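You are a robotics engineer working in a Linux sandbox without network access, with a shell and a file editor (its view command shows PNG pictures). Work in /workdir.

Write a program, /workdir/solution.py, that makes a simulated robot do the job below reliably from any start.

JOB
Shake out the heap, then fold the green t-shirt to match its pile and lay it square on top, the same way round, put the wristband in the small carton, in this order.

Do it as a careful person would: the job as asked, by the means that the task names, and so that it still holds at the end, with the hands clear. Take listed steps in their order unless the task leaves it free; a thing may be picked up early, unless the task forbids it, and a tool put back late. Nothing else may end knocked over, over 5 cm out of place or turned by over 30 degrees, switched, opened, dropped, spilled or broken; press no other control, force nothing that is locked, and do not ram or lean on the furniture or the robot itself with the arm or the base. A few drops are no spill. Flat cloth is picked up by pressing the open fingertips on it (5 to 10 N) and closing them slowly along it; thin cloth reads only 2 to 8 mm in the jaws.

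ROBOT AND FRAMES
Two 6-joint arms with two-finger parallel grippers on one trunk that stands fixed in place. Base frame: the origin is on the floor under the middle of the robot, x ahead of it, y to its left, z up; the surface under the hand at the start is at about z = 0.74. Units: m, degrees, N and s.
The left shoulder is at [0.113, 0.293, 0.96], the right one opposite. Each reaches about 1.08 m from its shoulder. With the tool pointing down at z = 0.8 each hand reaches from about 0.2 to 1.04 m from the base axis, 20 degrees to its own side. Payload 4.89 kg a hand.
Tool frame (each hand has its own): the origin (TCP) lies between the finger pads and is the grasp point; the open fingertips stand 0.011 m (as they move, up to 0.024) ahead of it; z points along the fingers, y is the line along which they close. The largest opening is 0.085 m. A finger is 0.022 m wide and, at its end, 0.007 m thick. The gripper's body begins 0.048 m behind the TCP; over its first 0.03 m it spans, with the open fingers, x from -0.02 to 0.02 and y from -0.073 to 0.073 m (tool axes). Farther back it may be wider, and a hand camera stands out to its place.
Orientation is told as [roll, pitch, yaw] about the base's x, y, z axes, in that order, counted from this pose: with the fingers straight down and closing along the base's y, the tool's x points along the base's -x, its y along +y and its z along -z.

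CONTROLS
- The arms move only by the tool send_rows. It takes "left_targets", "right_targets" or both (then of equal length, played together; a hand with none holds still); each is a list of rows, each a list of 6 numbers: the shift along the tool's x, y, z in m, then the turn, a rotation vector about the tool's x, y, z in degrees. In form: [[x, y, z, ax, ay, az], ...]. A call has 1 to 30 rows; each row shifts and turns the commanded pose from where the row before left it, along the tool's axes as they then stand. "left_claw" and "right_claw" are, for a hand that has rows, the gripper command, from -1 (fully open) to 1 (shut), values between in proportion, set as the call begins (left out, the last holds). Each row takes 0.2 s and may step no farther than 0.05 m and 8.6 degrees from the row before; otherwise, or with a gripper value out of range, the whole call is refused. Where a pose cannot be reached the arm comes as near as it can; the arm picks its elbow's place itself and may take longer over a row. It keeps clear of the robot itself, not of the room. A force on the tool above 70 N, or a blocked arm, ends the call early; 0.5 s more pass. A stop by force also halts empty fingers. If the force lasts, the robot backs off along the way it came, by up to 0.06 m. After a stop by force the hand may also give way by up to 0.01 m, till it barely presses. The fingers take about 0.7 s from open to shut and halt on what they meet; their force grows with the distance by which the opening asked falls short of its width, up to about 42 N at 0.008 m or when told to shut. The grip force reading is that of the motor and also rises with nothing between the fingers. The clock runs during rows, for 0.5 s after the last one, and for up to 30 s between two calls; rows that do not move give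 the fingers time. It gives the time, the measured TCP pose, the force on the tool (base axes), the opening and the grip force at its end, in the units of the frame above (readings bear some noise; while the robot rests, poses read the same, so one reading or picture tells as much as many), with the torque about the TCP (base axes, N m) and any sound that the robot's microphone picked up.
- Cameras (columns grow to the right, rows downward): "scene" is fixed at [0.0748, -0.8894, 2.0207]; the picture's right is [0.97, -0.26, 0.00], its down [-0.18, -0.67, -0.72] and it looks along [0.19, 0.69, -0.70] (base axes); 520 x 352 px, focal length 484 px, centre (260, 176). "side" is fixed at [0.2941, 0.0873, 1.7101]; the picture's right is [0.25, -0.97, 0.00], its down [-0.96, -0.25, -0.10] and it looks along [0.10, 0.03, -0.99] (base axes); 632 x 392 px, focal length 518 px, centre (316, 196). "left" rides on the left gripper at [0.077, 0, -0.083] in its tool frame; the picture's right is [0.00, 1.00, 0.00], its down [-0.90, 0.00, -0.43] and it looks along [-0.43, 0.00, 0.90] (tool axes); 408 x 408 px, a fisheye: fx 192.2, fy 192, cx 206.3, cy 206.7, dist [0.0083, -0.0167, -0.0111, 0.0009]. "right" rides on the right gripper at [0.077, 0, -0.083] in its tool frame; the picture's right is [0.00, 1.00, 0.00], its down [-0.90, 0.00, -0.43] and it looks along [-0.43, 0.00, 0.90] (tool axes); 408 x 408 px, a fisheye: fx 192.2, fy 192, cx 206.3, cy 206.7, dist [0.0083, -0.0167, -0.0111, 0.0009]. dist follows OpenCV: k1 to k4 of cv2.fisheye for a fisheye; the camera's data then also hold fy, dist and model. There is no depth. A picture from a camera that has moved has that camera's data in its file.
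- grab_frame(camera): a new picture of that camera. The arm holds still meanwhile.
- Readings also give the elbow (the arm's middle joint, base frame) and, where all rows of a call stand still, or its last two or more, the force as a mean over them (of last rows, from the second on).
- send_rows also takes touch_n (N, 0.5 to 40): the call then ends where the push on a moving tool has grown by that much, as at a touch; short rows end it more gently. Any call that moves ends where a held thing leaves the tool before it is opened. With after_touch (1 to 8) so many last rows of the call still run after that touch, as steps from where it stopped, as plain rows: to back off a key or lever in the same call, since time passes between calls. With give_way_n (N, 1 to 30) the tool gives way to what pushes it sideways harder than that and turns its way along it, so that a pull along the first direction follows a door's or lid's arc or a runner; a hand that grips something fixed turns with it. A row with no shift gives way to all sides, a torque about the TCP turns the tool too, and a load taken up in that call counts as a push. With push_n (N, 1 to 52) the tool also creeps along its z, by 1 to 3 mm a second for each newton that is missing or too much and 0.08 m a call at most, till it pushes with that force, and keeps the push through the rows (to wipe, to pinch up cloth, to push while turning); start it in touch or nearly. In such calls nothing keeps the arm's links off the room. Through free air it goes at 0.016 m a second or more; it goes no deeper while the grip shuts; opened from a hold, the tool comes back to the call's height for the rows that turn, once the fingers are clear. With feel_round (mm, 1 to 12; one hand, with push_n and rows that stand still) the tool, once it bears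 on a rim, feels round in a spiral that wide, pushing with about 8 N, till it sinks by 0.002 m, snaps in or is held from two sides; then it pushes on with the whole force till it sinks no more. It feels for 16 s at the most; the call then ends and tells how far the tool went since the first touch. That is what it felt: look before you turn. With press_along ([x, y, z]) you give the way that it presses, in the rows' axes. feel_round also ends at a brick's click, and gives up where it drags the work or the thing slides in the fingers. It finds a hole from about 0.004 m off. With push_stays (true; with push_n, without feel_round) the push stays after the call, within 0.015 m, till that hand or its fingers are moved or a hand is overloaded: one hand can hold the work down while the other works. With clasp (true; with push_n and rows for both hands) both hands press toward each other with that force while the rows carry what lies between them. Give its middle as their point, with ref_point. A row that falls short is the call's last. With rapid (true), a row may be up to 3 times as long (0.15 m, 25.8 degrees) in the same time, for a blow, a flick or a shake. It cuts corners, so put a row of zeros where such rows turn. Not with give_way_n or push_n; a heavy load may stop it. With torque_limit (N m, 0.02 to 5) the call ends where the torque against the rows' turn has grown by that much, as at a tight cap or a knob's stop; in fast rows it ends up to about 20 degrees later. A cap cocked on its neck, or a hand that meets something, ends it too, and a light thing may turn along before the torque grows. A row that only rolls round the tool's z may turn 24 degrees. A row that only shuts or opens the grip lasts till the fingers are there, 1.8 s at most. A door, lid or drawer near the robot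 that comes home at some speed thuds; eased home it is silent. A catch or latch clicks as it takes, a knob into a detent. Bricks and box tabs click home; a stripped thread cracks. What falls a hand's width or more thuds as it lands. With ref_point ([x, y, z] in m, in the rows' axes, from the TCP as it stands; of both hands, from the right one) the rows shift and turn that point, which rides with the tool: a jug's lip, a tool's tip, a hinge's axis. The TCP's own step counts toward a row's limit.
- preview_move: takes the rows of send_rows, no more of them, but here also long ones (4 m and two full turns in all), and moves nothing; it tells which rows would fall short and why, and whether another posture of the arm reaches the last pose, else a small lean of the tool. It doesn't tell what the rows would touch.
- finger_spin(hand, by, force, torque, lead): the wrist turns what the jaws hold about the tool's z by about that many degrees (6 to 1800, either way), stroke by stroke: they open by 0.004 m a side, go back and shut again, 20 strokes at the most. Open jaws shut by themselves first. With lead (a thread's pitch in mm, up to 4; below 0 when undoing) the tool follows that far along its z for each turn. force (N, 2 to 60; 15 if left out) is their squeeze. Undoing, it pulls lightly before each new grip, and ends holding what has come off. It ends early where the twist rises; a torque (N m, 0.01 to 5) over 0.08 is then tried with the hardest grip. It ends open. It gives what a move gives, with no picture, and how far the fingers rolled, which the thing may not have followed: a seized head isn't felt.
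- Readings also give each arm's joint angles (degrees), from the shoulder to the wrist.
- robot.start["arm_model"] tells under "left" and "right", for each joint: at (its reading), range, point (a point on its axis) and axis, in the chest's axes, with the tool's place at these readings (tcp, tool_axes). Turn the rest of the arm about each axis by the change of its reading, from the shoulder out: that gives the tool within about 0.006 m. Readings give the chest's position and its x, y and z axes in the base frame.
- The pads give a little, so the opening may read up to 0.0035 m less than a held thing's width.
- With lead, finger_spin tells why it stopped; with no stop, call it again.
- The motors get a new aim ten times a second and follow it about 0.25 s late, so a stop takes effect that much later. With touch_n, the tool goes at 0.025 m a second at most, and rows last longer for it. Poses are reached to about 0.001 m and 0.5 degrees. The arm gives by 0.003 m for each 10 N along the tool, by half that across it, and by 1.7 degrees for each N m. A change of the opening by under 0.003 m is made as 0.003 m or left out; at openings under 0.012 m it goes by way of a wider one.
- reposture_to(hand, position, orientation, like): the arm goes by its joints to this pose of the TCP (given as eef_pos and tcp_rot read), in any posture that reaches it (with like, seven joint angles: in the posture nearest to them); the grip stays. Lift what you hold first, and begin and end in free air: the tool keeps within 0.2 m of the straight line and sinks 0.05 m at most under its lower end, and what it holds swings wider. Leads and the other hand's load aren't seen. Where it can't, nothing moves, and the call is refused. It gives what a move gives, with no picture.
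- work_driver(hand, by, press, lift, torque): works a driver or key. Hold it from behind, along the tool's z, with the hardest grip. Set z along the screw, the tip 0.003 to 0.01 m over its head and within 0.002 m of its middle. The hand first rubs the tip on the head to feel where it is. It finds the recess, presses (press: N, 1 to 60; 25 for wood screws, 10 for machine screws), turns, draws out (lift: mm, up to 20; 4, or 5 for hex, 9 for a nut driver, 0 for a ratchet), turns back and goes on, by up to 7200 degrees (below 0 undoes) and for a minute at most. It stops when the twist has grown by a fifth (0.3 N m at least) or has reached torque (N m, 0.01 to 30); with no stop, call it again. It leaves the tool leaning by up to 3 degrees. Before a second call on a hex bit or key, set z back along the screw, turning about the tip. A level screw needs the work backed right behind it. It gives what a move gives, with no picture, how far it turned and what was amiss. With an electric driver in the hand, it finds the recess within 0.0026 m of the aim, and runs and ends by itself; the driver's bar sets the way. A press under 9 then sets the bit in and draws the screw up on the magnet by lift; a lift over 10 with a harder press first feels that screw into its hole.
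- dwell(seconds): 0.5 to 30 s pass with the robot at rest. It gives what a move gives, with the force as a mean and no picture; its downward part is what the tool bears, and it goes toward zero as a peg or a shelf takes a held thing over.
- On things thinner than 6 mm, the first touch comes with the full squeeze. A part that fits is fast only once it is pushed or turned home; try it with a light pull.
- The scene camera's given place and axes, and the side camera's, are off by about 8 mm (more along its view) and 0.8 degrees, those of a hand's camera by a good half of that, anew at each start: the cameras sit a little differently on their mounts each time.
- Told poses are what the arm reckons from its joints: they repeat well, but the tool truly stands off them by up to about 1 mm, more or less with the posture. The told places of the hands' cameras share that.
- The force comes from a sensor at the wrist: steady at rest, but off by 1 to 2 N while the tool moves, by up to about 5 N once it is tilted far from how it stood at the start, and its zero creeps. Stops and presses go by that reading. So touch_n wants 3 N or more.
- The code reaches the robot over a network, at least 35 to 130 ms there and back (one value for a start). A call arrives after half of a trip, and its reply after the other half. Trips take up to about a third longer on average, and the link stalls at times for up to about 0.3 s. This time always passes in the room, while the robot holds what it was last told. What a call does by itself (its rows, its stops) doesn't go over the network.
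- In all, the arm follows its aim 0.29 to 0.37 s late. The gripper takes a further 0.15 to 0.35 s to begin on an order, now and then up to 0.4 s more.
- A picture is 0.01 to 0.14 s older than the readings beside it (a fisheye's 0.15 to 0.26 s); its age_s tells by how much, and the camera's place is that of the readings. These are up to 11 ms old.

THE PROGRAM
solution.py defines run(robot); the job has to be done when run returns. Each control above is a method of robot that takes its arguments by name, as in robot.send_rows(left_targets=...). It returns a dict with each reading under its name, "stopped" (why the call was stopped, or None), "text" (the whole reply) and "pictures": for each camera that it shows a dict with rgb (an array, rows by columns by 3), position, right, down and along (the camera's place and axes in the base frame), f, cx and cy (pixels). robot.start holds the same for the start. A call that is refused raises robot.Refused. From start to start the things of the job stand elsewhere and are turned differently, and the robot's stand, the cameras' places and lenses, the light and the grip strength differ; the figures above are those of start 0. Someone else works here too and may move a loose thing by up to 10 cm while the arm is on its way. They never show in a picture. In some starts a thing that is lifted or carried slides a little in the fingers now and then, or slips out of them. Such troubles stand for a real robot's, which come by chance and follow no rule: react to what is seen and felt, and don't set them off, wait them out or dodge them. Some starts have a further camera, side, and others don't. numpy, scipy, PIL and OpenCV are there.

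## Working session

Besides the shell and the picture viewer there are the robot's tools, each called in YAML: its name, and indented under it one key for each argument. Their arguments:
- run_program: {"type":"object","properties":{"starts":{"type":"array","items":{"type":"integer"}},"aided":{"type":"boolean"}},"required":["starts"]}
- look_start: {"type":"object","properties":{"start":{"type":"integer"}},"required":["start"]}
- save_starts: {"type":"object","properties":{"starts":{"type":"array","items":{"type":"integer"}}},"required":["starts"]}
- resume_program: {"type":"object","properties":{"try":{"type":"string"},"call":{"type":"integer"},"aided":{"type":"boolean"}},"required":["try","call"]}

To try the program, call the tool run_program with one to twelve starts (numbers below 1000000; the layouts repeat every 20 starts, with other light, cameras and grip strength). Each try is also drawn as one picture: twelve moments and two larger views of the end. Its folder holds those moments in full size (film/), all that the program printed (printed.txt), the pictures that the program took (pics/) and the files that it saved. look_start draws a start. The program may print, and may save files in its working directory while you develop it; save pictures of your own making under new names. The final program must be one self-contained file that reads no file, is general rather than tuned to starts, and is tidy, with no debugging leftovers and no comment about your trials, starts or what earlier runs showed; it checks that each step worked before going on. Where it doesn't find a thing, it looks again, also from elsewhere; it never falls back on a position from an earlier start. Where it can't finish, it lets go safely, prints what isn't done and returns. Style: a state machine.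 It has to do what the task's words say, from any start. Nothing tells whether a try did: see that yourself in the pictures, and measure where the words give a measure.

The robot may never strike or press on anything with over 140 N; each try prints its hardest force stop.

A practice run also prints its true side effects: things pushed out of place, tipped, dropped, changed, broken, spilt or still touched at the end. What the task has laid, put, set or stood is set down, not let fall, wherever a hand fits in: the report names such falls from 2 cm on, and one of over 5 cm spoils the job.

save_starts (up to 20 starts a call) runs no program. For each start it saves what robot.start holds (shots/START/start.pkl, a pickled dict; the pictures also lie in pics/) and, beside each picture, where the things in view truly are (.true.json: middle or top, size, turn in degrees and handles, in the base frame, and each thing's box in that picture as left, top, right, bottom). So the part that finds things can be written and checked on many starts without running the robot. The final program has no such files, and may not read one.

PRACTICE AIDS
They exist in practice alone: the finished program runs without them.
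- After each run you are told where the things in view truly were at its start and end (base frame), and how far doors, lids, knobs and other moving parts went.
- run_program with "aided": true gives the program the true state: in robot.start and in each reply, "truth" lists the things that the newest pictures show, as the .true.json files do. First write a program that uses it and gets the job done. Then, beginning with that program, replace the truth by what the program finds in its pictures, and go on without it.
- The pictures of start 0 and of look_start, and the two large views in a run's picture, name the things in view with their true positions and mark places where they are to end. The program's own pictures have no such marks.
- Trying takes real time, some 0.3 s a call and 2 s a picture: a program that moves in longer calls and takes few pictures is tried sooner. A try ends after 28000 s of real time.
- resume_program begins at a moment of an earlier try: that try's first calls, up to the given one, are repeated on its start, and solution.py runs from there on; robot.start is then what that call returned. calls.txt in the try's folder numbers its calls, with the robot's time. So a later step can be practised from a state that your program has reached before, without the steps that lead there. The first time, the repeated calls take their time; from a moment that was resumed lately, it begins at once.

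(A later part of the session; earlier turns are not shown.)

View /workdir/tmp/m.png

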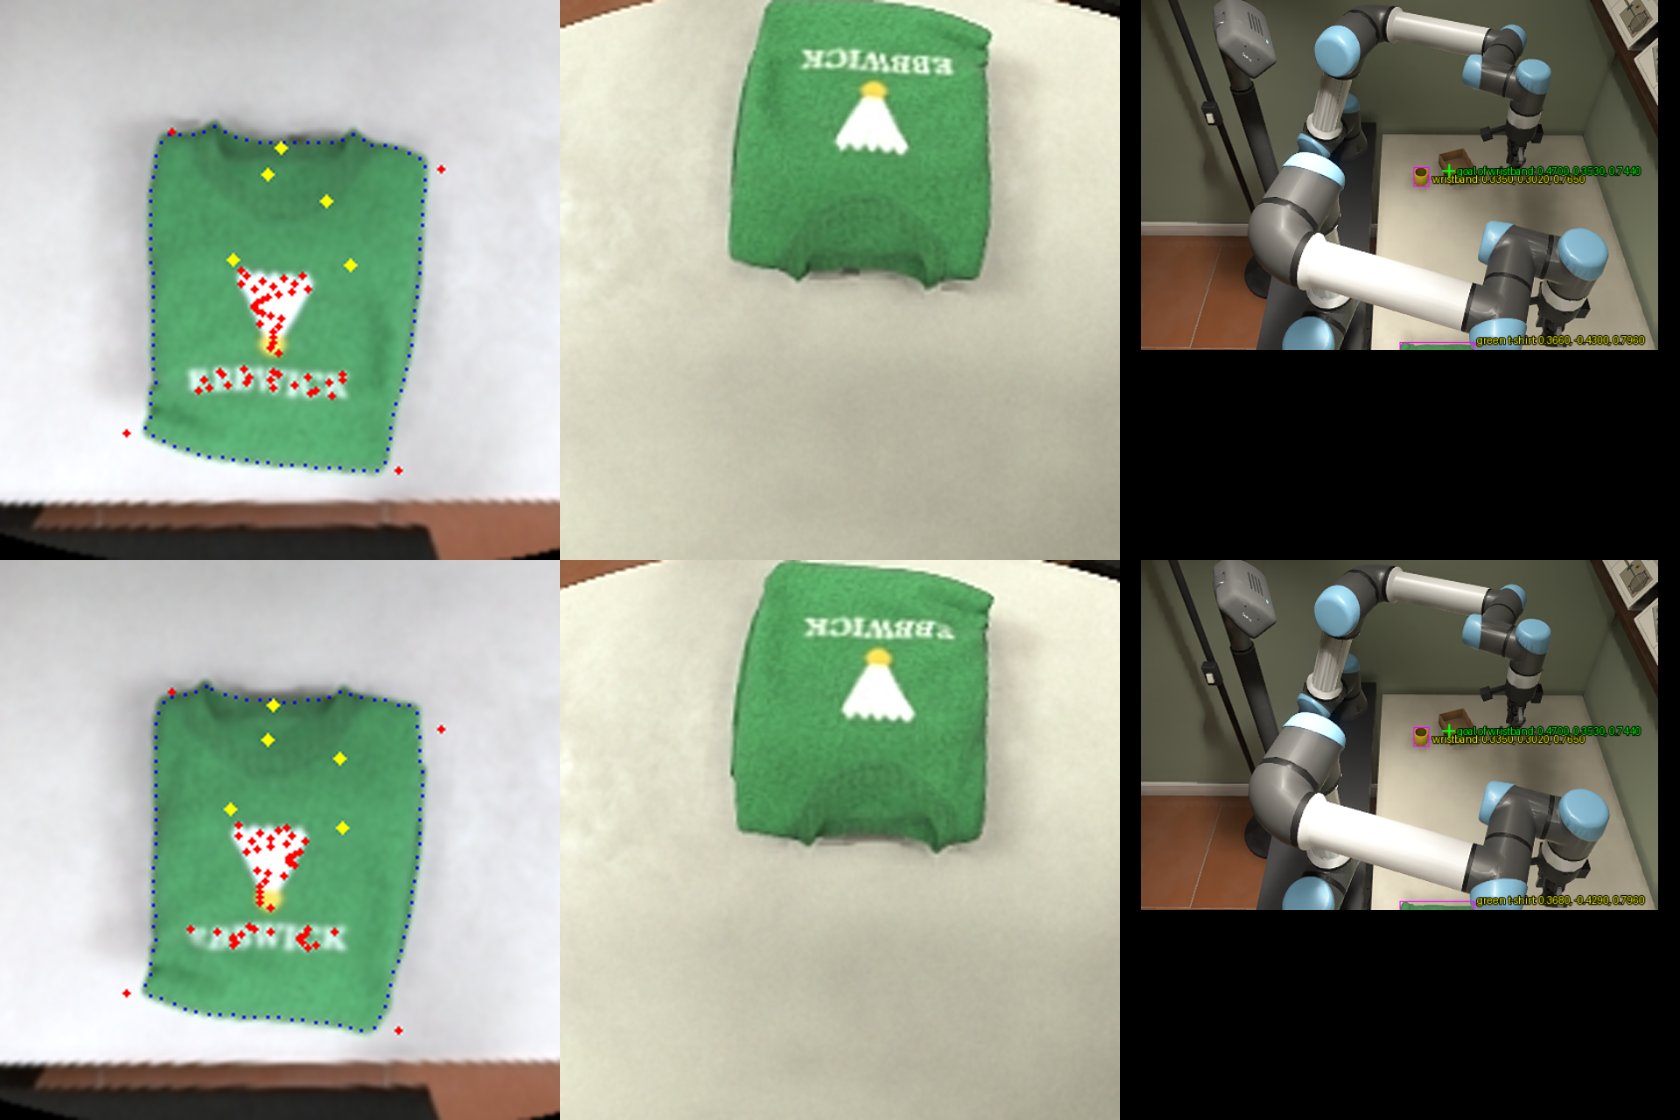

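```bash
cd /workdir && ls && wc -l src/*.py
```

```text
dev
pics
runs
shots
solution.py
src
start0
tmp
tools
   96 src/10_base.py
    2 src/15_dev.py
  215 src/20_motion.py
  126 src/30_vision.py
  147 src/40_shirt.py
   56 src/50_things.py
   15 src/55_exp.py
  586 src/60_job.py
 1243 total
```

```bash
cd /workdir && cat src/10_base.py src/15_dev.py src/20_motion.py
```

```text
import time, pickle  #DEV
from collections import Counter
from contextlib import suppress

import cv2
import numpy as np
from scipy import ndimage
from scipy.spatial.transform import Rotation

HANDS = ("left", "right")
OTHER = {"left": "right", "right": "left"}
SIDE = {"left": 1.0, "right": -1.0}
AHEAD = {"left": 0.0, "right": 0.0}         # the hands' yaws, the jaws closing sideways
INWARD = {"left": -90.0, "right": 90.0}     # the jaws closing lengthwise, the cameras on the outside
UP = np.array([0.0, 0.0, 1.0])
TOOL_DOWN = np.diag([-1.0, 1.0, -1.0])
MAX_OPENING = 0.085
TIP = 0.023                 # fingertips ahead of the TCP, jaws half shut or more
SHUT_TIP = 0.0245
GIVE = 0.0003               # the arm's give along the tool, m per N
PINCH = 0.045               # the opening from which an edge of cloth is pinched
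TAUT = 2.0                  # the pull at which cloth counts as taut, N
FAST = 0.085                # the length of a row through free air
TABLE_DEPTH = 0.80
SHELF_DEPTH, SHELF_HEIGHT = 0.25, 0.56      # the shelf on the far wall, over the table
FREE_BEHIND = 0.24          # free room behind the robot's middle
LEAST_PILE = 0.04           # the height of two folded t-shirts
TAPER = 3.0                 # the sides are folded in further toward the hem, which so stays hidden, degrees
PATIENCE = {"assess": 40, "shake": 16, "pull_apart": 16, "spread": 16, "fold_side": 12}  # else 8 entries a state
STEPS = ("shaking out the heap", "folding the t-shirt", "laying it on its pile", "putting the wristband in the carton")


def say(*a):  #DEV
    with open("log.txt", "a") as f: print(*a, file=f)  #DEV


# ------------------------------------------------------------------ geometry

def unit(v):
    v = np.asarray(v, float)
    return v / (np.linalg.norm(v) + 1e-12)


def heading(degrees):
    return np.array([np.cos(np.radians(degrees)), np.sin(np.radians(degrees))])


def bearing(v):
    return float(np.degrees(np.arctan2(v[1], v[0])))


def wrap(degrees, period=360.0):
    return (degrees + period / 2) % period - period / 2


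def at(xy, z):
    return np.array([xy[0], xy[1], z], float)


def turn(axis, degrees):
    return Rotation.from_rotvec(unit(axis) * np.radians(degrees)).as_matrix()


def tool(yaw=0.0, point=None, lean=0.0):
    """Tool axes: fingers down and turned by yaw, then leant to point toward a level direction."""
    axes = turn(UP, yaw) @ TOOL_DOWN
    return axes if point is None else leant(axes, point, lean)


def leant(axes, point, lean):
    return turn(np.cross(at(point, 0.0), UP), lean) @ axes


class Frame:
    """A place and a heading on the table. Own coordinates: across (to the left), along."""

    def __init__(self, origin, angle):
        self.origin, self.angle = np.array(origin[:2], float), float(angle)
        self.along, self.across = heading(angle), heading(angle + 90)

    def world(self, points):
        points = np.asarray(points, float)
        return self.origin + points[..., :1] * self.across + points[..., 1:2] * self.along

    def own(self, points):
        d = np.asarray(points, float)[..., :2] - self.origin
        return np.stack([d @ self.across, d @ self.along], -1)


def resample(line, spacing):
    line = np.asarray(line, float)
    s = np.r_[0, np.cumsum(np.linalg.norm(np.diff(line, axis=0), axis=1))]
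    t = np.linspace(0, s[-1], max(int(s[-1] / spacing), 1) + 1)
    return np.stack([np.interp(t, s, line[:, k]) for k in range(line.shape[1])], 1)


ARM_MODEL = {'left': {'at': [-22.56, -27.4, 0.0, 123.3, 95.87, 89.98, -22.54], 'range': [[-170.0, 170.0], [-95.0, 112.0], [0.0, 0.0], [2.0, 164.0], [-66.0, 273.0], [-170.0, 170.0], [-175.0, 175.0]], 'point': [[0.06, 0.42, 0.0], [0.113, 0.2926, 0.0], [0.113, 0.2926, 0.0], [-0.1179, 0.3385, 0.3773], [0.2421, 0.4881, 0.3371], [0.2909, 0.3708, 0.3371], [0.3832, 0.4091, 0.237]], 'axis': [[0.0, 0.0, -1.0], [-0.3837, 0.9235, 0.0], [0.0, 0.0, 0.0], [-0.3837, 0.9235, 0.0], [0.3837, -0.9235, 0.0], [0.9235, 0.3837, -0.0005], [0.0003, 0.0005, 1.0]], 'slides': [False, False, False, False, False, False, False], 'tcp': [0.3832, 0.4091, 0.095], 'tool_axes': [[-1.0, -0.0004, 0.0003], [-0.0004, 1.0, -0.0005], [-0.0003, -0.0005, -1.0]]}, 'right': {'at': [22.91, 16.59, 0.0, 90.71, 107.36, 90.0, 22.92], 'range': [[-170.0, 170.0], [-95.0, 112.0], [0.0, 0.0], [2.0, 164.0], [-66.0, 273.0], [-170.0, 170.0], [-175.0, 175.0]], 'point': [[0.06, -0.42, 0.0], [0.0063, -0.2929, 0.0], [0.0063, -0.2929, 0.0], [0.169, -0.3663, 0.4073], [0.5138, -0.2206, 0.2908], [0.4644, -0.1036, 0.2908], [0.5566, -0.0647, 0.1909]], 'axis': [[0.0, 0.0, 1.0], [-0.3893, 0.9211, 0.0], [0.0, 0.0, 0.0], [-0.3893, 0.9211, 0.0], [0.3893, -0.9211, 0.0], [-0.9211, -0.3893, -0.0011], [0.001, 0.0004, -1.0]], 'slides': [False, False, False, False, False, False, False], 'tcp': [0.5567, -0.0646, 0.0488], 'tool_axes': [[-1.0, 0.0002, -0.001], [0.0002, 1.0, 0.0004], [0.001, 0.0004, -1.0]]}}  #DEV
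LAYOUTS = [[0.3832, 0.4091, 1.0549], [0.3897, 0.4027, 1.0241], [0.4582, 0.323, 1.0887], [0.459, 0.3215, 1.0991], [0.4316, 0.3576, 1.1061], [0.3797, 0.4126, 1.0722], [0.3986, 0.3938, 1.1127], [0.4005, 0.3921, 1.0831], [0.4692, 0.3652, 1.0887], [0.3862, 0.407, 1.0261], [0.4207, 0.3701, 1.0473], [0.4431, 0.4112, 1.0912], [0.4031, 0.3894, 1.0558], [0.3678, 0.4954, 1.0465], [0.3945, 0.3979, 1.0675], [0.3753, 0.4172, 1.0678], [0.412, 0.3797, 1.0277], [0.4893, 0.3888, 1.0689], [0.4342, 0.3543, 1.0527], [0.5193, 0.371, 1.0295]]  #DEV
# -------------------------------------------------------------------- motion

class Setback(Exception):
    """A step did not go as planned; the hands let go and the table is looked at anew."""


class Room:
    """What the arms have to keep clear of. The edges are filled in from a picture."""

    def __init__(self):
        self.table = 0.74
        self.near, self.far, self.left = 0.18, 0.98, 0.68

    @property
    def front(self):
        """Where the part of the table begins that the hands can work on."""
        return max(self.near, 0.24)

    def admits(self, balls):
        x, y, z, radius = balls.T
        under_shelf = (x + radius > self.far - SHELF_DEPTH) & (z + radius > self.table + SHELF_HEIGHT)
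        at_wall = (x + radius > self.far) | (y + radius > self.left + 0.015)
        return not np.any(under_shelf | at_wall | (x - radius < -FREE_BEHIND))


class Kinematics:
    """One arm, from the model that the robot gives of itself."""

    def __init__(self, model, chest):
        joints = [k for k, (low, high) in enumerate(model["range"]) if high > low]
        self.home, self.limits, self.points, self.axes = (
            np.array(model[key], float)[joints] for key in ("at", "range", "point", "axis"))
        self.joints = joints
        self.points += chest
        self.tcp, self.tool = np.array(model["tcp"]) + chest, np.array(model["tool_axes"]).T

    def forward(self, angles):
        turns = Rotation.from_rotvec(self.axes * np.radians(angles - self.home)[:, None]).as_matrix()
        axes, shift, points, lines = np.eye(3), np.zeros(3), [], []
        for point, line, step in zip(self.points, self.axes, turns):
            points.append(axes @ point + shift)
            lines.append(axes @ line)
            shift, axes = shift + axes @ (point - step @ point), axes @ step
        return axes @ self.tcp + shift, axes @ self.tool, np.array(points), np.array(lines)

    def solve(self, position, axes, angles, bends=(12.0, 162.0)):
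        """Joint angles for a pose, with the arm neither fully stretched nor fully folded, or None."""
        for _ in range(30):
            tcp, now, points, lines = self.forward(angles)
            error = np.r_[position - tcp, 0.3 * Rotation.from_matrix(axes @ now.T).as_rotvec()]
            if np.linalg.norm(error) < 0.001:
                return angles if bends[0] < angles[2] < bends[1] else None
            rates = np.r_[np.cross(lines, tcp - points).T, 0.3 * lines.T]
            step = np.degrees(rates.T @ np.linalg.solve(rates @ rates.T + 1e-4 * np.eye(6), error))
            angles = np.clip(angles + step * min(1, 30 / np.abs(step).max()), *self.limits.T)
        return None

    def balls(self, angles, body=0.025):
        """Balls (x, y, z, radius) that cover the arm from the upper arm to the fingertips."""
        tcp, axes, points, _ = self.forward(angles)
        ahead, side = axes[:, 2], unit((points[1] - points[0]) * [1, 1, 0])
        wrist, elbow = tcp - 0.242 * ahead, points[2] + 0.131 * side
        links = [(points[1], elbow, 0.055), (elbow, points[2], 0.062), (points[2], points[3], 0.045),
                 (points[3] + 0.02 * unit(points[3] - points[4]), points[4], 0.045),
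                 (points[4], wrist, 0.045), (wrist - 0.02 * ahead, tcp - 0.1 * ahead, 0.043),
                 (tcp - 0.07 * ahead - 0.035 * axes[:, 1], tcp - 0.07 * ahead + 0.035 * axes[:, 1], body),
                 (tcp, tcp - 0.07 * ahead, 0.015), (tcp - 0.1 * ahead, tcp - 0.09 * ahead + 0.08 * axes[:, 0], 0.02)]
        share = np.linspace(0, 1, 8)[:, None]
        return np.vstack([np.c_[a + share * (b - a), np.full(8, radius)] for a, b, radius in links])


def descent(poses, height):
    """The stations that come down to poses from that far above them, slowly at the end."""
    return [dict({hand: (position + above * UP, axes) for hand, (position, axes) in poses.items()}, step=step)
            for above, step in ((height, FAST), (0.02, 0.048), (0.0, 0.01))]


class Arms:
    """Both arms, moved by poses (position, axes) in the base frame."""

    def __init__(self, robot, room):
        self.robot, self.room, self.reading = robot, room, robot.start
        model = robot.start["arm_model"]  #FINAL
        model = robot.start.get("arm_model") or ARM_MODEL  #DEV
        self.arm = {h: Kinematics(model[h], np.array(robot.start["chest position"])) for h in HANDS}
        self.pose = {h: self.measured(h) for h in HANDS}
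        self.gripping, self.settled = set(), True
        self.t0, self.calls = time.time(), 0  #DEV

    def measured(self, hand):
        axes = Rotation.from_euler("xyz", self.reading[hand + "_tcp_rot"], degrees=True).as_matrix()
        return np.array(self.reading[hand + "_eef_pos"], float), axes @ TOOL_DOWN

    def position(self, hand):
        return self.pose[hand][0]

    def axes(self, hand):
        return self.pose[hand][1]

    def opening(self, hand):
        return self.reading[hand + "_gripper_width"]

    def force(self, hand):
        return np.array(self.reading[hand + "_contact_force"], float)

    def angles(self, hand):
        return np.array(self.reading[hand + "_joint angles"], float)[self.arm[hand].joints]

    def holds(self, hand):
        return hand in self.gripping and self.opening(hand) > 0.00015

    def admits(self, hand, pose):
        angles = self.arm[hand].solve(*pose, self.arm[hand].home * [0, 1, 1, 1, 1, 0], bends=(20.0, 157.0))
        return angles is not None and self.room.admits(self.arm[hand].balls(angles))

    def eased(self, hand, position, axes, way=None, headroom=(0.0,)):
        """The pose, leant about the fingertips along the way from the shoulder as far as reach and room ask."""
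        way = self.outward(hand, position) if way is None else way
        for lean in sorted(range(-30, 61, 5), key=lambda lean: abs(lean - 1)):
            tilted = leant(axes, way, lean)
            place = position + TIP * (axes - tilted)[:, 2]
            if all(self.admits(hand, (place + above * UP, tilted)) for above in headroom):
                return place, tilted
        return position, axes

    def outward(self, hand, point):
        return unit(np.asarray(point)[:2] - self.arm[hand].points[0, :2])

    def plan(self, stations, step, turn_step):
        """One pose for each row and hand. A station names poses by hand, and may set step or rows."""
        paths = {h: [self.pose[h]] for h in HANDS if any(h in station for station in stations)}
        for station in stations:
            legs = {}
            for hand, path in paths.items():
                position, axes = station.get(hand, path[-1])
                legs[hand] = position - path[-1][0], Rotation.from_matrix(path[-1][1].T @ axes).as_rotvec()
            rows = int(np.ceil(max([station.get("rows", 1)] + [
                max(np.linalg.norm(shift) / station.get("step", step), np.degrees(np.linalg.norm(spin)) / turn_step)
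                for shift, spin in legs.values()])))
            for hand, (shift, spin) in legs.items():
                position, axes = paths[hand][-1]
                paths[hand] += [(position + shift * k / rows, axes @ Rotation.from_rotvec(spin * k / rows).as_matrix())
                                for k in range(1, rows + 1)]
        return paths

    def objection(self, paths, margin=0.005):
        """Why the paths can't be gone, or None."""
        angles = {h: self.angles(h) for h in HANDS}
        for k in range(1, len(next(iter(paths.values())))):
            for hand, path in paths.items():
                angles[hand] = self.arm[hand].solve(*path[k], angles[hand])
                if angles[hand] is None:
                    return f"the {hand} hand can't reach {np.round(path[k][0], 2)}"
                if not self.room.admits(self.arm[hand].balls(angles[hand])):
                    return f"the {hand} arm would meet the room at {np.round(path[k][0], 2)}"
            a, b = (self.arm[hand].balls(angles[hand], body=0.042) for hand in HANDS)
            if (np.linalg.norm(a[:, None, :3] - b[None, :, :3], axis=2) - a[:, None, 3] - b[None, :, 3]).min() < margin:
                return "the arms would meet"
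        return None

    def can(self, *stations, margin=0.005):
        return self.objection(self.plan(stations, 0.05, 12.0), margin) is None

    def move(self, *stations, step=0.048, jaws=None, **options):
        """Goes through the stations. True if it was stopped by the touch that was asked for."""
        rapid = max(station.get("step", step) for station in stations) > 0.05
        paths = self.plan(stations, step, 16.0 if rapid else 8.4)
        objection = self.objection(paths)
        if objection:
            raise Setback(objection)
        if rapid:
            options["rapid"] = True
        for hand, opening in (jaws or {}).items():
            options[hand + "_claw"] = 1 - 2 * opening / MAX_OPENING
        for first in range(0, len(next(iter(paths.values()))) - 1, 30):
            pieces = {hand: path[first:first + 31] for hand, path in paths.items()}
            rows = {hand + "_targets": [[*map(float, a.T @ (q - p)),
                                         *map(float, Rotation.from_matrix(a.T @ b).as_rotvec(degrees=True))]
                                        for (p, a), (q, b) in zip(piece, piece[1:])]
                    for hand, piece in pieces.items()}
            self.reading, self.settled = self.robot.send_rows(**rows, **options), False
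            self.pose.update({hand: piece[-1] for hand, piece in pieces.items()})
            self.log(pieces)  #DEV
            stop = self.reading["stopped"]
            short = any(np.linalg.norm(self.measured(h)[0] - self.position(h)) > 0.02 for h in pieces)
            if stop or short:
                self.pose.update({hand: self.measured(hand) for hand in pieces})
                if "touch_n" in options and stop:
                    return True
                say(self.reading["text"])  #DEV
                raise Setback(stop or "an arm fell short")
        return False

    def set_jaws(self, hands, opening, gripping=False):
        self.gripping = self.gripping | set(hands) if gripping else self.gripping - set(hands)
        self.move({hand: self.pose[hand] for hand in hands}, jaws={hand: opening for hand in hands})

    def shifted(self, hands, by):
        return {hand: (self.position(hand) + by, self.axes(hand)) for hand in hands}

    def picture(self, hand):
        """A picture from a hand's camera, once the arm has come to rest."""
        if not self.settled:
            self.robot.dwell(seconds=0.5)
            self.calls += 1  #DEV
        self.settled = True
        reply = self.robot.grab_frame(camera=hand)
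        self.truth = reply.get("truth"); self.calls += 1  #DEV
        return reply["pictures"][hand]

    def log(self, hands):  #DEV
        r = self.reading; self.calls += 1  #DEV
        say("    #%d t%.1f r%.0f" % (self.calls, r["time_s"], time.time() - self.t0), *["%s %s %s w%.1f F%s" % (h[0], np.round(r[h + "_eef_pos"], 3).tolist(), [round(v) for v in r[h + "_tcp_rot"]], 1000 * self.opening(h), [round(v) for v in self.force(h)]) for h in hands], r["stopped"] or "", *[x for x in r["text"].split("\n") if ":" not in x])  #DEV
```

```bash
cd /workdir && cat src/30_vision.py src/40_shirt.py src/50_things.py src/55_exp.py
```

```text
# -------------------------------------------------------------------- vision

CELL = 0.002
X_FAR, X_NEAR, Y_LEFT, Y_RIGHT = 1.14, 0.12, 0.72, -0.82
GRID = np.stack(np.meshgrid(np.arange(X_FAR, X_NEAR, -CELL), np.arange(Y_LEFT, Y_RIGHT, -CELL),
                            indexing="ij"), -1).astype(np.float32)
RING = 0.035 * np.array([heading(angle) for angle in range(0, 360, 10)])


def to_cell(points):
    points = np.asarray(points, float)
    return np.stack([(Y_LEFT - points[..., 1]) / CELL, (X_FAR - points[..., 0]) / CELL], -1)


def from_cell(cells):
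    cells = np.asarray(cells, float)
    return np.stack([X_FAR - cells[..., 1] * CELL, Y_LEFT - cells[..., 0] * CELL], -1)


def sample(image, points):
    cells = to_cell(points)
    return ndimage.map_coordinates(image, [cells[..., 1], cells[..., 0]], order=1, mode="nearest")


def filled(polygon):
    mask = np.zeros(GRID.shape[:2], np.uint8)
    cv2.fillPoly(mask, [np.round(to_cell(polygon) * 16).astype(np.int32)], 1, shift=4)
    return mask > 0


def disc(radius):
    size = 2 * int(round(radius / CELL)) + 1
    return cv2.getStructuringElement(cv2.MORPH_ELLIPSE, (size, size))


def grown(mask, by):
    grow = cv2.dilate if by > 0 else cv2.erode
    return grow(mask.astype(np.uint8), disc(abs(by))) > 0


def patches(mask, least_area):
    """The connected parts of a mask, holes filled, largest first."""
    contours, _ = cv2.findContours(mask.astype(np.uint8), cv2.RETR_EXTERNAL, cv2.CHAIN_APPROX_NONE)
    contours = [c for c in contours if cv2.contourArea(c) * CELL ** 2 >= least_area]
    return [Patch(c) for c in sorted(contours, key=cv2.contourArea, reverse=True)]


class Patch:
    """A region of the table, as a mask and as an outline."""

    def __init__(self, contour):
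        mask = np.zeros(GRID.shape[:2], np.uint8)
        cv2.drawContours(mask, [contour], -1, 1, cv2.FILLED)
        self.mask = mask > 0
        self.points = GRID[self.mask].astype(float)
        self.area = len(self.points) * CELL ** 2
        self.centre = self.points.mean(0)
        line = ndimage.gaussian_filter1d(from_cell(contour[:, 0]), 1.0, axis=0, mode="wrap")
        self.outline = resample(np.vstack([line, line[:1]]), 0.003)[:-1]
        self._distance = None

    def distance(self, points):
        """Signed distance to the outline, negative inside."""
        if self._distance is None:
            inside = self.mask.astype(np.uint8)
            field = (cv2.distanceTransform(1 - inside, cv2.DIST_L2, 5)
                     - cv2.distanceTransform(inside, cv2.DIST_L2, 5))
            self._distance = cv2.GaussianBlur((field - 0.5 * np.sign(field)) * CELL, (0, 0), 0.8)
        return sample(self._distance, points)

    def inward(self, point, reach=0.035):
        """The direction from a point of the outline into the region."""
        near = self.points[np.linalg.norm(self.points - point, axis=1) < reach]
        return unit((near.mean(0) if len(near) else self.centre) - point)

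    def nearest(self, point):
        return self.outline[np.argmin(np.linalg.norm(self.outline - point, axis=1))]


def project(camera, points):
    """Picture columns and rows of points of the base frame, and whether they are in view."""
    axes = np.array([camera["right"], camera["down"], camera["along"]], np.float32)
    x, y, z = np.moveaxis((points - np.asarray(camera["position"], np.float32)) @ axes.T, -1, 0)
    radius = np.hypot(x, y) + 1e-9
    angle = np.arctan2(radius, z)
    k1, k2, k3, k4 = (float(k) for k in camera["dist"])
    square = angle * angle
    scale = angle * (1 + square * (k1 + square * (k2 + square * (k3 + square * k4)))) / radius
    return camera["cx"] + camera["f"] * scale * x, camera["cy"] + camera["fy"] * scale * y, angle < 1.07


class TopView:
    """A hand camera's picture, drawn from straight above on a level plane."""

    def __init__(self, camera, z):
        self.camera, self.z = camera, z
        self.eye = np.asarray(camera["position"], float)
        column, row, self.seen = project(camera, np.dstack([GRID, np.full(GRID.shape[:2], z, np.float32)]))
        picture = np.asarray(camera["rgb"], np.float32)
        self.rgb = cv2.remap(picture, column.astype(np.float32), row.astype(np.float32), cv2.INTER_LINEAR)
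        self.rgb *= self.seen[..., None]
        colours = self.rgb[::6, ::6][self.seen[::6, ::6]]
        pale = colours[np.ptp(colours, axis=1) < 0.35 * colours.max(1)]
        bright = pale[pale.sum(1) >= np.percentile(pale.sum(1), 40)]
        self.colour = cv2.GaussianBlur(self.rgb / np.median(bright, axis=0).astype(np.float32), (0, 0), 0.7)
        self.red, self.green, self.blue = np.moveaxis(self.colour, -1, 0)

    def cloth(self):
        tint = (self.green - self.red) / (self.green + 0.04)
        mask = (tint > 0.22) & (self.green - self.blue > 0.1 * self.green + 0.01) & (self.green > 0.07)
        return cv2.morphologyEx(mask.astype(np.uint8), cv2.MORPH_OPEN, disc(CELL)) > 0

    def raised(self, points, z):
        """Where points of this view truly lie if they are at the height z."""
        return self.eye[:2] + (np.asarray(points) - self.eye[:2]) * (self.eye[2] - z) / (self.eye[2] - self.z)

    def lowered(self, points, z):
        """Where points at the height z show in this view."""
        return self.eye[:2] + (np.asarray(points) - self.eye[:2]) * (self.eye[2] - self.z) / (self.eye[2] - z)

    def behind(self, centre, radius):
        """The part of this view that a ball hides."""
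        rays = np.dstack([GRID, np.full(GRID.shape[:2], self.z)]) - self.eye
        return np.linalg.norm(np.cross(rays, centre - self.eye), axis=2) < radius * np.linalg.norm(rays, axis=2)


# ------------------------------------------------------------- shirt outline

# Half of the flat shirt, from the middle of the collar's top: across, and along toward the hem.
NECK, COLLAR, SEAM, ARM = (0.0, 0.016), (0.055, 0.0), (0.145, 0.050), (0.190, 0.076)
CUFF_TOP, CUFF_LOW, ARMPIT, HEM = (0.259, 0.129), (0.208, 0.199), (0.168, 0.186), (0.168, 0.472)
NECKLINE = [NECK, (0.022, 0.014), (0.042, 0.008), COLLAR]
SHOULDER_WEIGHTS = np.array([3.0, 1.0, 1.0])     # of the misfits of the neckline and the two shoulders


def mirrored(points, side=-1.0):
    return np.asarray(points, float) * [side, 1.0]


def traced(half, spacing=0.008):
    """Points and outward normals along a piece of the outline and its mirror image."""
    line = resample(np.vstack([mirrored(half)[:0:-1], half]), spacing)
    tangent = np.gradient(line, axis=0)
    tangent /= np.linalg.norm(tangent, axis=1, keepdims=True)
    return line, np.stack([tangent[:, 1], -tangent[:, 0]], 1)


def snapped(patch, frame, points, slack=0.006, rounds=12):
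    """The frame moved so that the given own points come onto the patch's outline."""
    for _ in range(rounds):
        world = frame.world(points)
        gap = patch.distance(world)
        slope = np.stack([patch.distance(world + d) - patch.distance(world - d)
                          for d in np.eye(2) * CELL], 1) / (2 * CELL)
        arm = world - frame.origin
        rows = np.c_[slope, arm[:, 0] * slope[:, 1] - arm[:, 1] * slope[:, 0]]
        weighted = rows.T / (1 + (gap / slack) ** 2) ** 2
        step = -np.linalg.solve(weighted @ rows + np.diag([0.3, 0.3, 0.003]), weighted @ gap)
        frame = Frame(frame.origin + step[:2], frame.angle + np.degrees(step[2]))
    return frame


def misfit(patch, world, normals, gap=0.02, angle=30.0):
    """0 for a point that lies on the outline and faces its way, 1 for one that is off by gap or by angle."""
    slope = [patch.distance(world + 0.004 * d) - patch.distance(world - 0.004 * d)
             for d in (normals[..., ::-1] * [-1, 1], normals)]
    return np.minimum(np.abs(patch.distance(world)) / gap + np.abs(np.degrees(np.arctan2(*slope))) / angle, 1.0)


def find_shoulders(patch):
    """The frame in which collar and shoulders best fit the outline, and the misfit of the three."""
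    points, normals = traced(NECKLINE + [SEAM, ARM])
    parts = [np.abs(points[:, 0]) < 0.065, points[:, 0] >= 0.065, points[:, 0] <= -0.065]

    def rate(costs):
        return np.stack([costs[..., part].mean(-1) for part in parts], -1)

    def turned(vectors, angle):
        c, s = np.cos(angle)[..., None], np.sin(angle)[..., None]
        return np.stack([vectors[:, 1] * c - vectors[:, 0] * s, vectors[:, 1] * s + vectors[:, 0] * c], -1)

    line = patch.outline
    chord = (np.roll(line, -12, 0) - np.roll(line, 12, 0))[::2]
    angles = np.arctan2(chord[:, 1], chord[:, 0]) + np.pi / 2
    inward = np.c_[np.cos(angles), np.sin(angles)]
    angles += np.pi * (patch.distance(line[::2] + 0.01 * inward) > patch.distance(line[::2] - 0.01 * inward))
    angles = (angles[:, None] + np.radians([-16, -8, 0, 8, 16])).ravel()
    origins = np.repeat(line[::2], 5, 0) - NECK[1] * np.c_[np.cos(angles), np.sin(angles)]
    coarse = rate(misfit(patch, origins[:, None] + turned(points, angles), turned(normals, angles), 0.04, 60.0))
    best = None
    for k in np.argsort(2 * coarse[:, 0] + coarse[:, 1:].min(1) + 0.5 * coarse[:, 1:].max(1))[:16]:
        frame = snapped(patch, Frame(origins[k], np.degrees(angles[k])), points)
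        costs = [misfit(patch, frame.world(points[parts[0]]), frame.world(normals[parts[0]]) - frame.origin).mean()]
        grips = []
        for side, part in ((1, parts[1]), (-1, parts[2])):
            hinge = mirrored(COLLAR, side)
            swung = [Frame(frame.world(hinge), frame.angle + swing) for swing in range(-15, 16, 3)]
            fits = [misfit(patch, f.world(points[part] - hinge), f.world(normals[part]) - f.origin).mean()
                    for f in swung]
            costs.append(min(fits))
            grips.append(swung[int(np.argmin(fits))])
        if best is None or costs @ SHOULDER_WEIGHTS < best[1] @ SHOULDER_WEIGHTS:
            best = frame, np.array(costs), grips
    return best


class Layout:
    """A t-shirt's outline in a frame that heads from the collar to the hem."""

    def __init__(self, patch, frame):
        self.patch, self.frame = patch, frame
        self.points, self.outline = frame.own(patch.points), frame.own(patch.outline)
        self.size = np.ptp(self.outline, axis=0)

    def edge(self, side, along):
        """How far out the cloth reaches on one side, at a distance from the collar."""
        near = self.outline[np.abs(self.outline[:, 1] - along) < 0.006, 0]
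        return float(np.max(side * near)) if len(near) else 0.0

    def end(self, across, way=1.0):
        """Where the cloth ends toward the hem, or toward the collar, at a distance from the middle."""
        near = self.outline[np.abs(self.outline[:, 0] - across) < 0.006, 1]
        return way * float(np.max(way * near)) if len(near) else 0.0

    def middles(self, alongs):
        """Points halfway between the two sides."""
        return np.array([[(self.edge(1, along) - self.edge(-1, along)) / 2, along] for along in alongs])

    def reaches(self):
        """How far a folded t-shirt's four edges lie from the origin, for the most part and at the farthest."""
        along = np.linspace(-0.08, 0.08, 17)
        usual = [np.median([way * self.end(a, way) if axis else self.edge(way, a) for a in along])
                 for way in (1, -1) for axis in (0, 1)]
        return np.array(usual), np.r_[self.outline.max(0), -self.outline.min(0)]

    def sleeve(self, side):
        """The share of a sleeve that lies outside the body."""
        shape = np.array([(0.18, 0.07), CUFF_TOP, CUFF_LOW, (0.18, 0.19)], np.float32)
        out = (side * self.points[:, 0] > 0.18) & (self.points[:, 1] < 0.24)
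        return out.sum() * CELL ** 2 / cv2.contourArea(shape)

    def is_flat(self):
        """Whether the t-shirt has its full width and length, with both sleeves out."""
        halves = np.array([[self.edge(side, along) for side in (1, -1)] for along in (0.24, 0.34, 0.44)])
        top = np.vstack([mirrored([SEAM, COLLAR]), [NECK, COLLAR, SEAM]])
        length = np.median([self.end(across) for across in top[:, 0]])
        length -= np.mean([self.end(across, -1) - along for across, along in top])
        say("flat?", round(self.frame.angle), np.round(halves.ravel(), 3), round(length - HEM[1], 3), np.round([self.sleeve(1), self.sleeve(-1)], 2))  #DEV
        return (abs(self.frame.angle) < 20 and np.abs(halves - HEM[0]).max() < 0.02 and halves.sum(1).min() > 0.315
                and length > HEM[1] - 0.013 and min(self.sleeve(1), self.sleeve(-1)) > 0.55)

    def cuff(self, side):
        """The outermost point of a sleeve."""
        line = self.outline[self.outline[:, 1] < 0.24]
        reach = side * line[:, 0]
        return self.patch.nearest(self.frame.world(line[reach > reach.max() - 0.008].mean(0)))


def spread_layout(patch, collar):
    """The layout of a t-shirt that lies spread out, along the line from its collar to the middle of its lower half."""
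    layout = Layout(patch, Frame(collar, bearing(patch.centre - collar)))
    middle = layout.frame.world(layout.middles(np.linspace(0.28, 0.42, 8)).mean(0))
    return Layout(patch, Frame(collar, bearing(middle - collar)))


def folded_layout(patch):
    """The layout of a t-shirt with its sides folded in, from its middle and along its middle line."""
    frame, size = boxed(patch.outline)
    middles = Layout(patch, frame).middles(np.linspace(0.05 - size[1] / 2, size[1] / 2 - 0.03, 12))
    slope, offset = np.polyfit(middles[:, 1], middles[:, 0], 1)
    return Layout(patch, Frame(frame.world([offset, 0.0]), frame.angle + np.degrees(np.arctan(slope))))


# ------------------------------------------------------ table, pile and carton

def table_edges(view):
    """The near and the left edge of the table, from the steps in brightness."""
    grey = np.where(view.seen & ~grown(view.cloth(), 0.01), np.log(view.blue + 0.1), np.inf)
    xs, ys = GRID[:, 0, 0], GRID[0, :, 1]

    def drops(lines):
        counts = np.isfinite(lines).sum(1)
        profile = np.where(counts > 20, np.sort(lines, 1)[np.arange(len(lines)), counts // 3], np.nan)
        return np.nan_to_num(np.roll(profile, 3) - np.roll(profile, -3))

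    step = drops(grey[:, np.abs(ys - view.eye[1]) < 0.3]) * ((xs > 0.14) & (xs < 0.36))
    first = np.argmax(step > 0.5 * step.max())
    near = float(xs[first + np.argmax(step[first:first + 6])])
    step = -drops(grey[(xs > near + 0.02) & (xs < near + 0.4)].T) * ((ys > 0.45) & (ys < 0.7))
    return near, float(ys[np.argmax(step)])


def boxed(points):
    """The smallest rectangle round points: a frame at its middle that heads away, and its sizes."""
    centre, size, angle = cv2.minAreaRect(np.asarray(points, np.float32))
    frame = Frame(centre, wrap(angle, 90.0))
    return frame, np.ptp(frame.own(points), axis=0)


def corners(frame, size):
    return frame.world(np.array([[1, 1], [-1, 1], [-1, -1], [1, -1]]) * np.asarray(size) / 2)


def band_mask(view):
    warm = np.minimum(view.red, view.green)
    mask = (view.blue < 0.55 * warm) & (view.green > 0.78 * view.red) & (view.red > 0.85 * view.green) & (warm > 0.12)
    return cv2.morphologyEx(mask.astype(np.uint8), cv2.MORPH_CLOSE, disc(0.008)) > 0


def carton_mask(view):
    return ((view.green < 0.82 * view.red) & (view.blue < 0.68 * view.red) & (view.green > 0.45 * view.red)
            & (view.red > 0.12))


def print_of(view, patch):
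    """The points of the pale print that lie within a patch of cloth."""
    pale = view.red > 0.5 * (np.median(view.red[patch.mask]) + np.median(view.red[grown(patch.mask, 0.03) & ~patch.mask]))
    return GRID[pale & grown(patch.mask, -0.012)].astype(float)


def height_between(first, second, region):
    """The height of a level, patterned region, from two views of it."""
    points = GRID[filled(region)].astype(float)
    heights = first.z + np.arange(-0.05, 0.06, 0.001)
    own = sample(first.red, points)
    scores = [np.corrcoef(own, sample(second.red, second.lowered(first.raised(points, z), z)))[0, 1] for z in heights]
    return float(heights[np.argmax(scores)])


RESUME_FROM, RESUME_STATE, STOP_AFTER = "", None, None  #DEV
TIME_CAP = 400  #DEV
WIDER, HEM_SPAN, FOLD_SPAN, HEM_SHORT, END = 0.004, 0.13, 0.15, 0.03, 0.022
FOLD_PINCH = dict(opening=0.04, inset=0.008, height=0.002)
FOLD_ALLOWANCE = (0.018, -0.008), (0.026, 0.008)
def variant(number, resumed):  #DEV
    import os, json  #DEV
    if resumed:  #DEV
        names = sorted(os.listdir("/workdir/tmp/queue"))  #DEV
        if not names: return {}  #DEV
        chosen = json.load(open("/workdir/tmp/queue/" + names[0])); os.remove("/workdir/tmp/queue/" + names[0])  #DEV
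        return chosen  #DEV
    return json.load(open("/workdir/tmp/variants.json")).get(str(number), {})  #DEV
```

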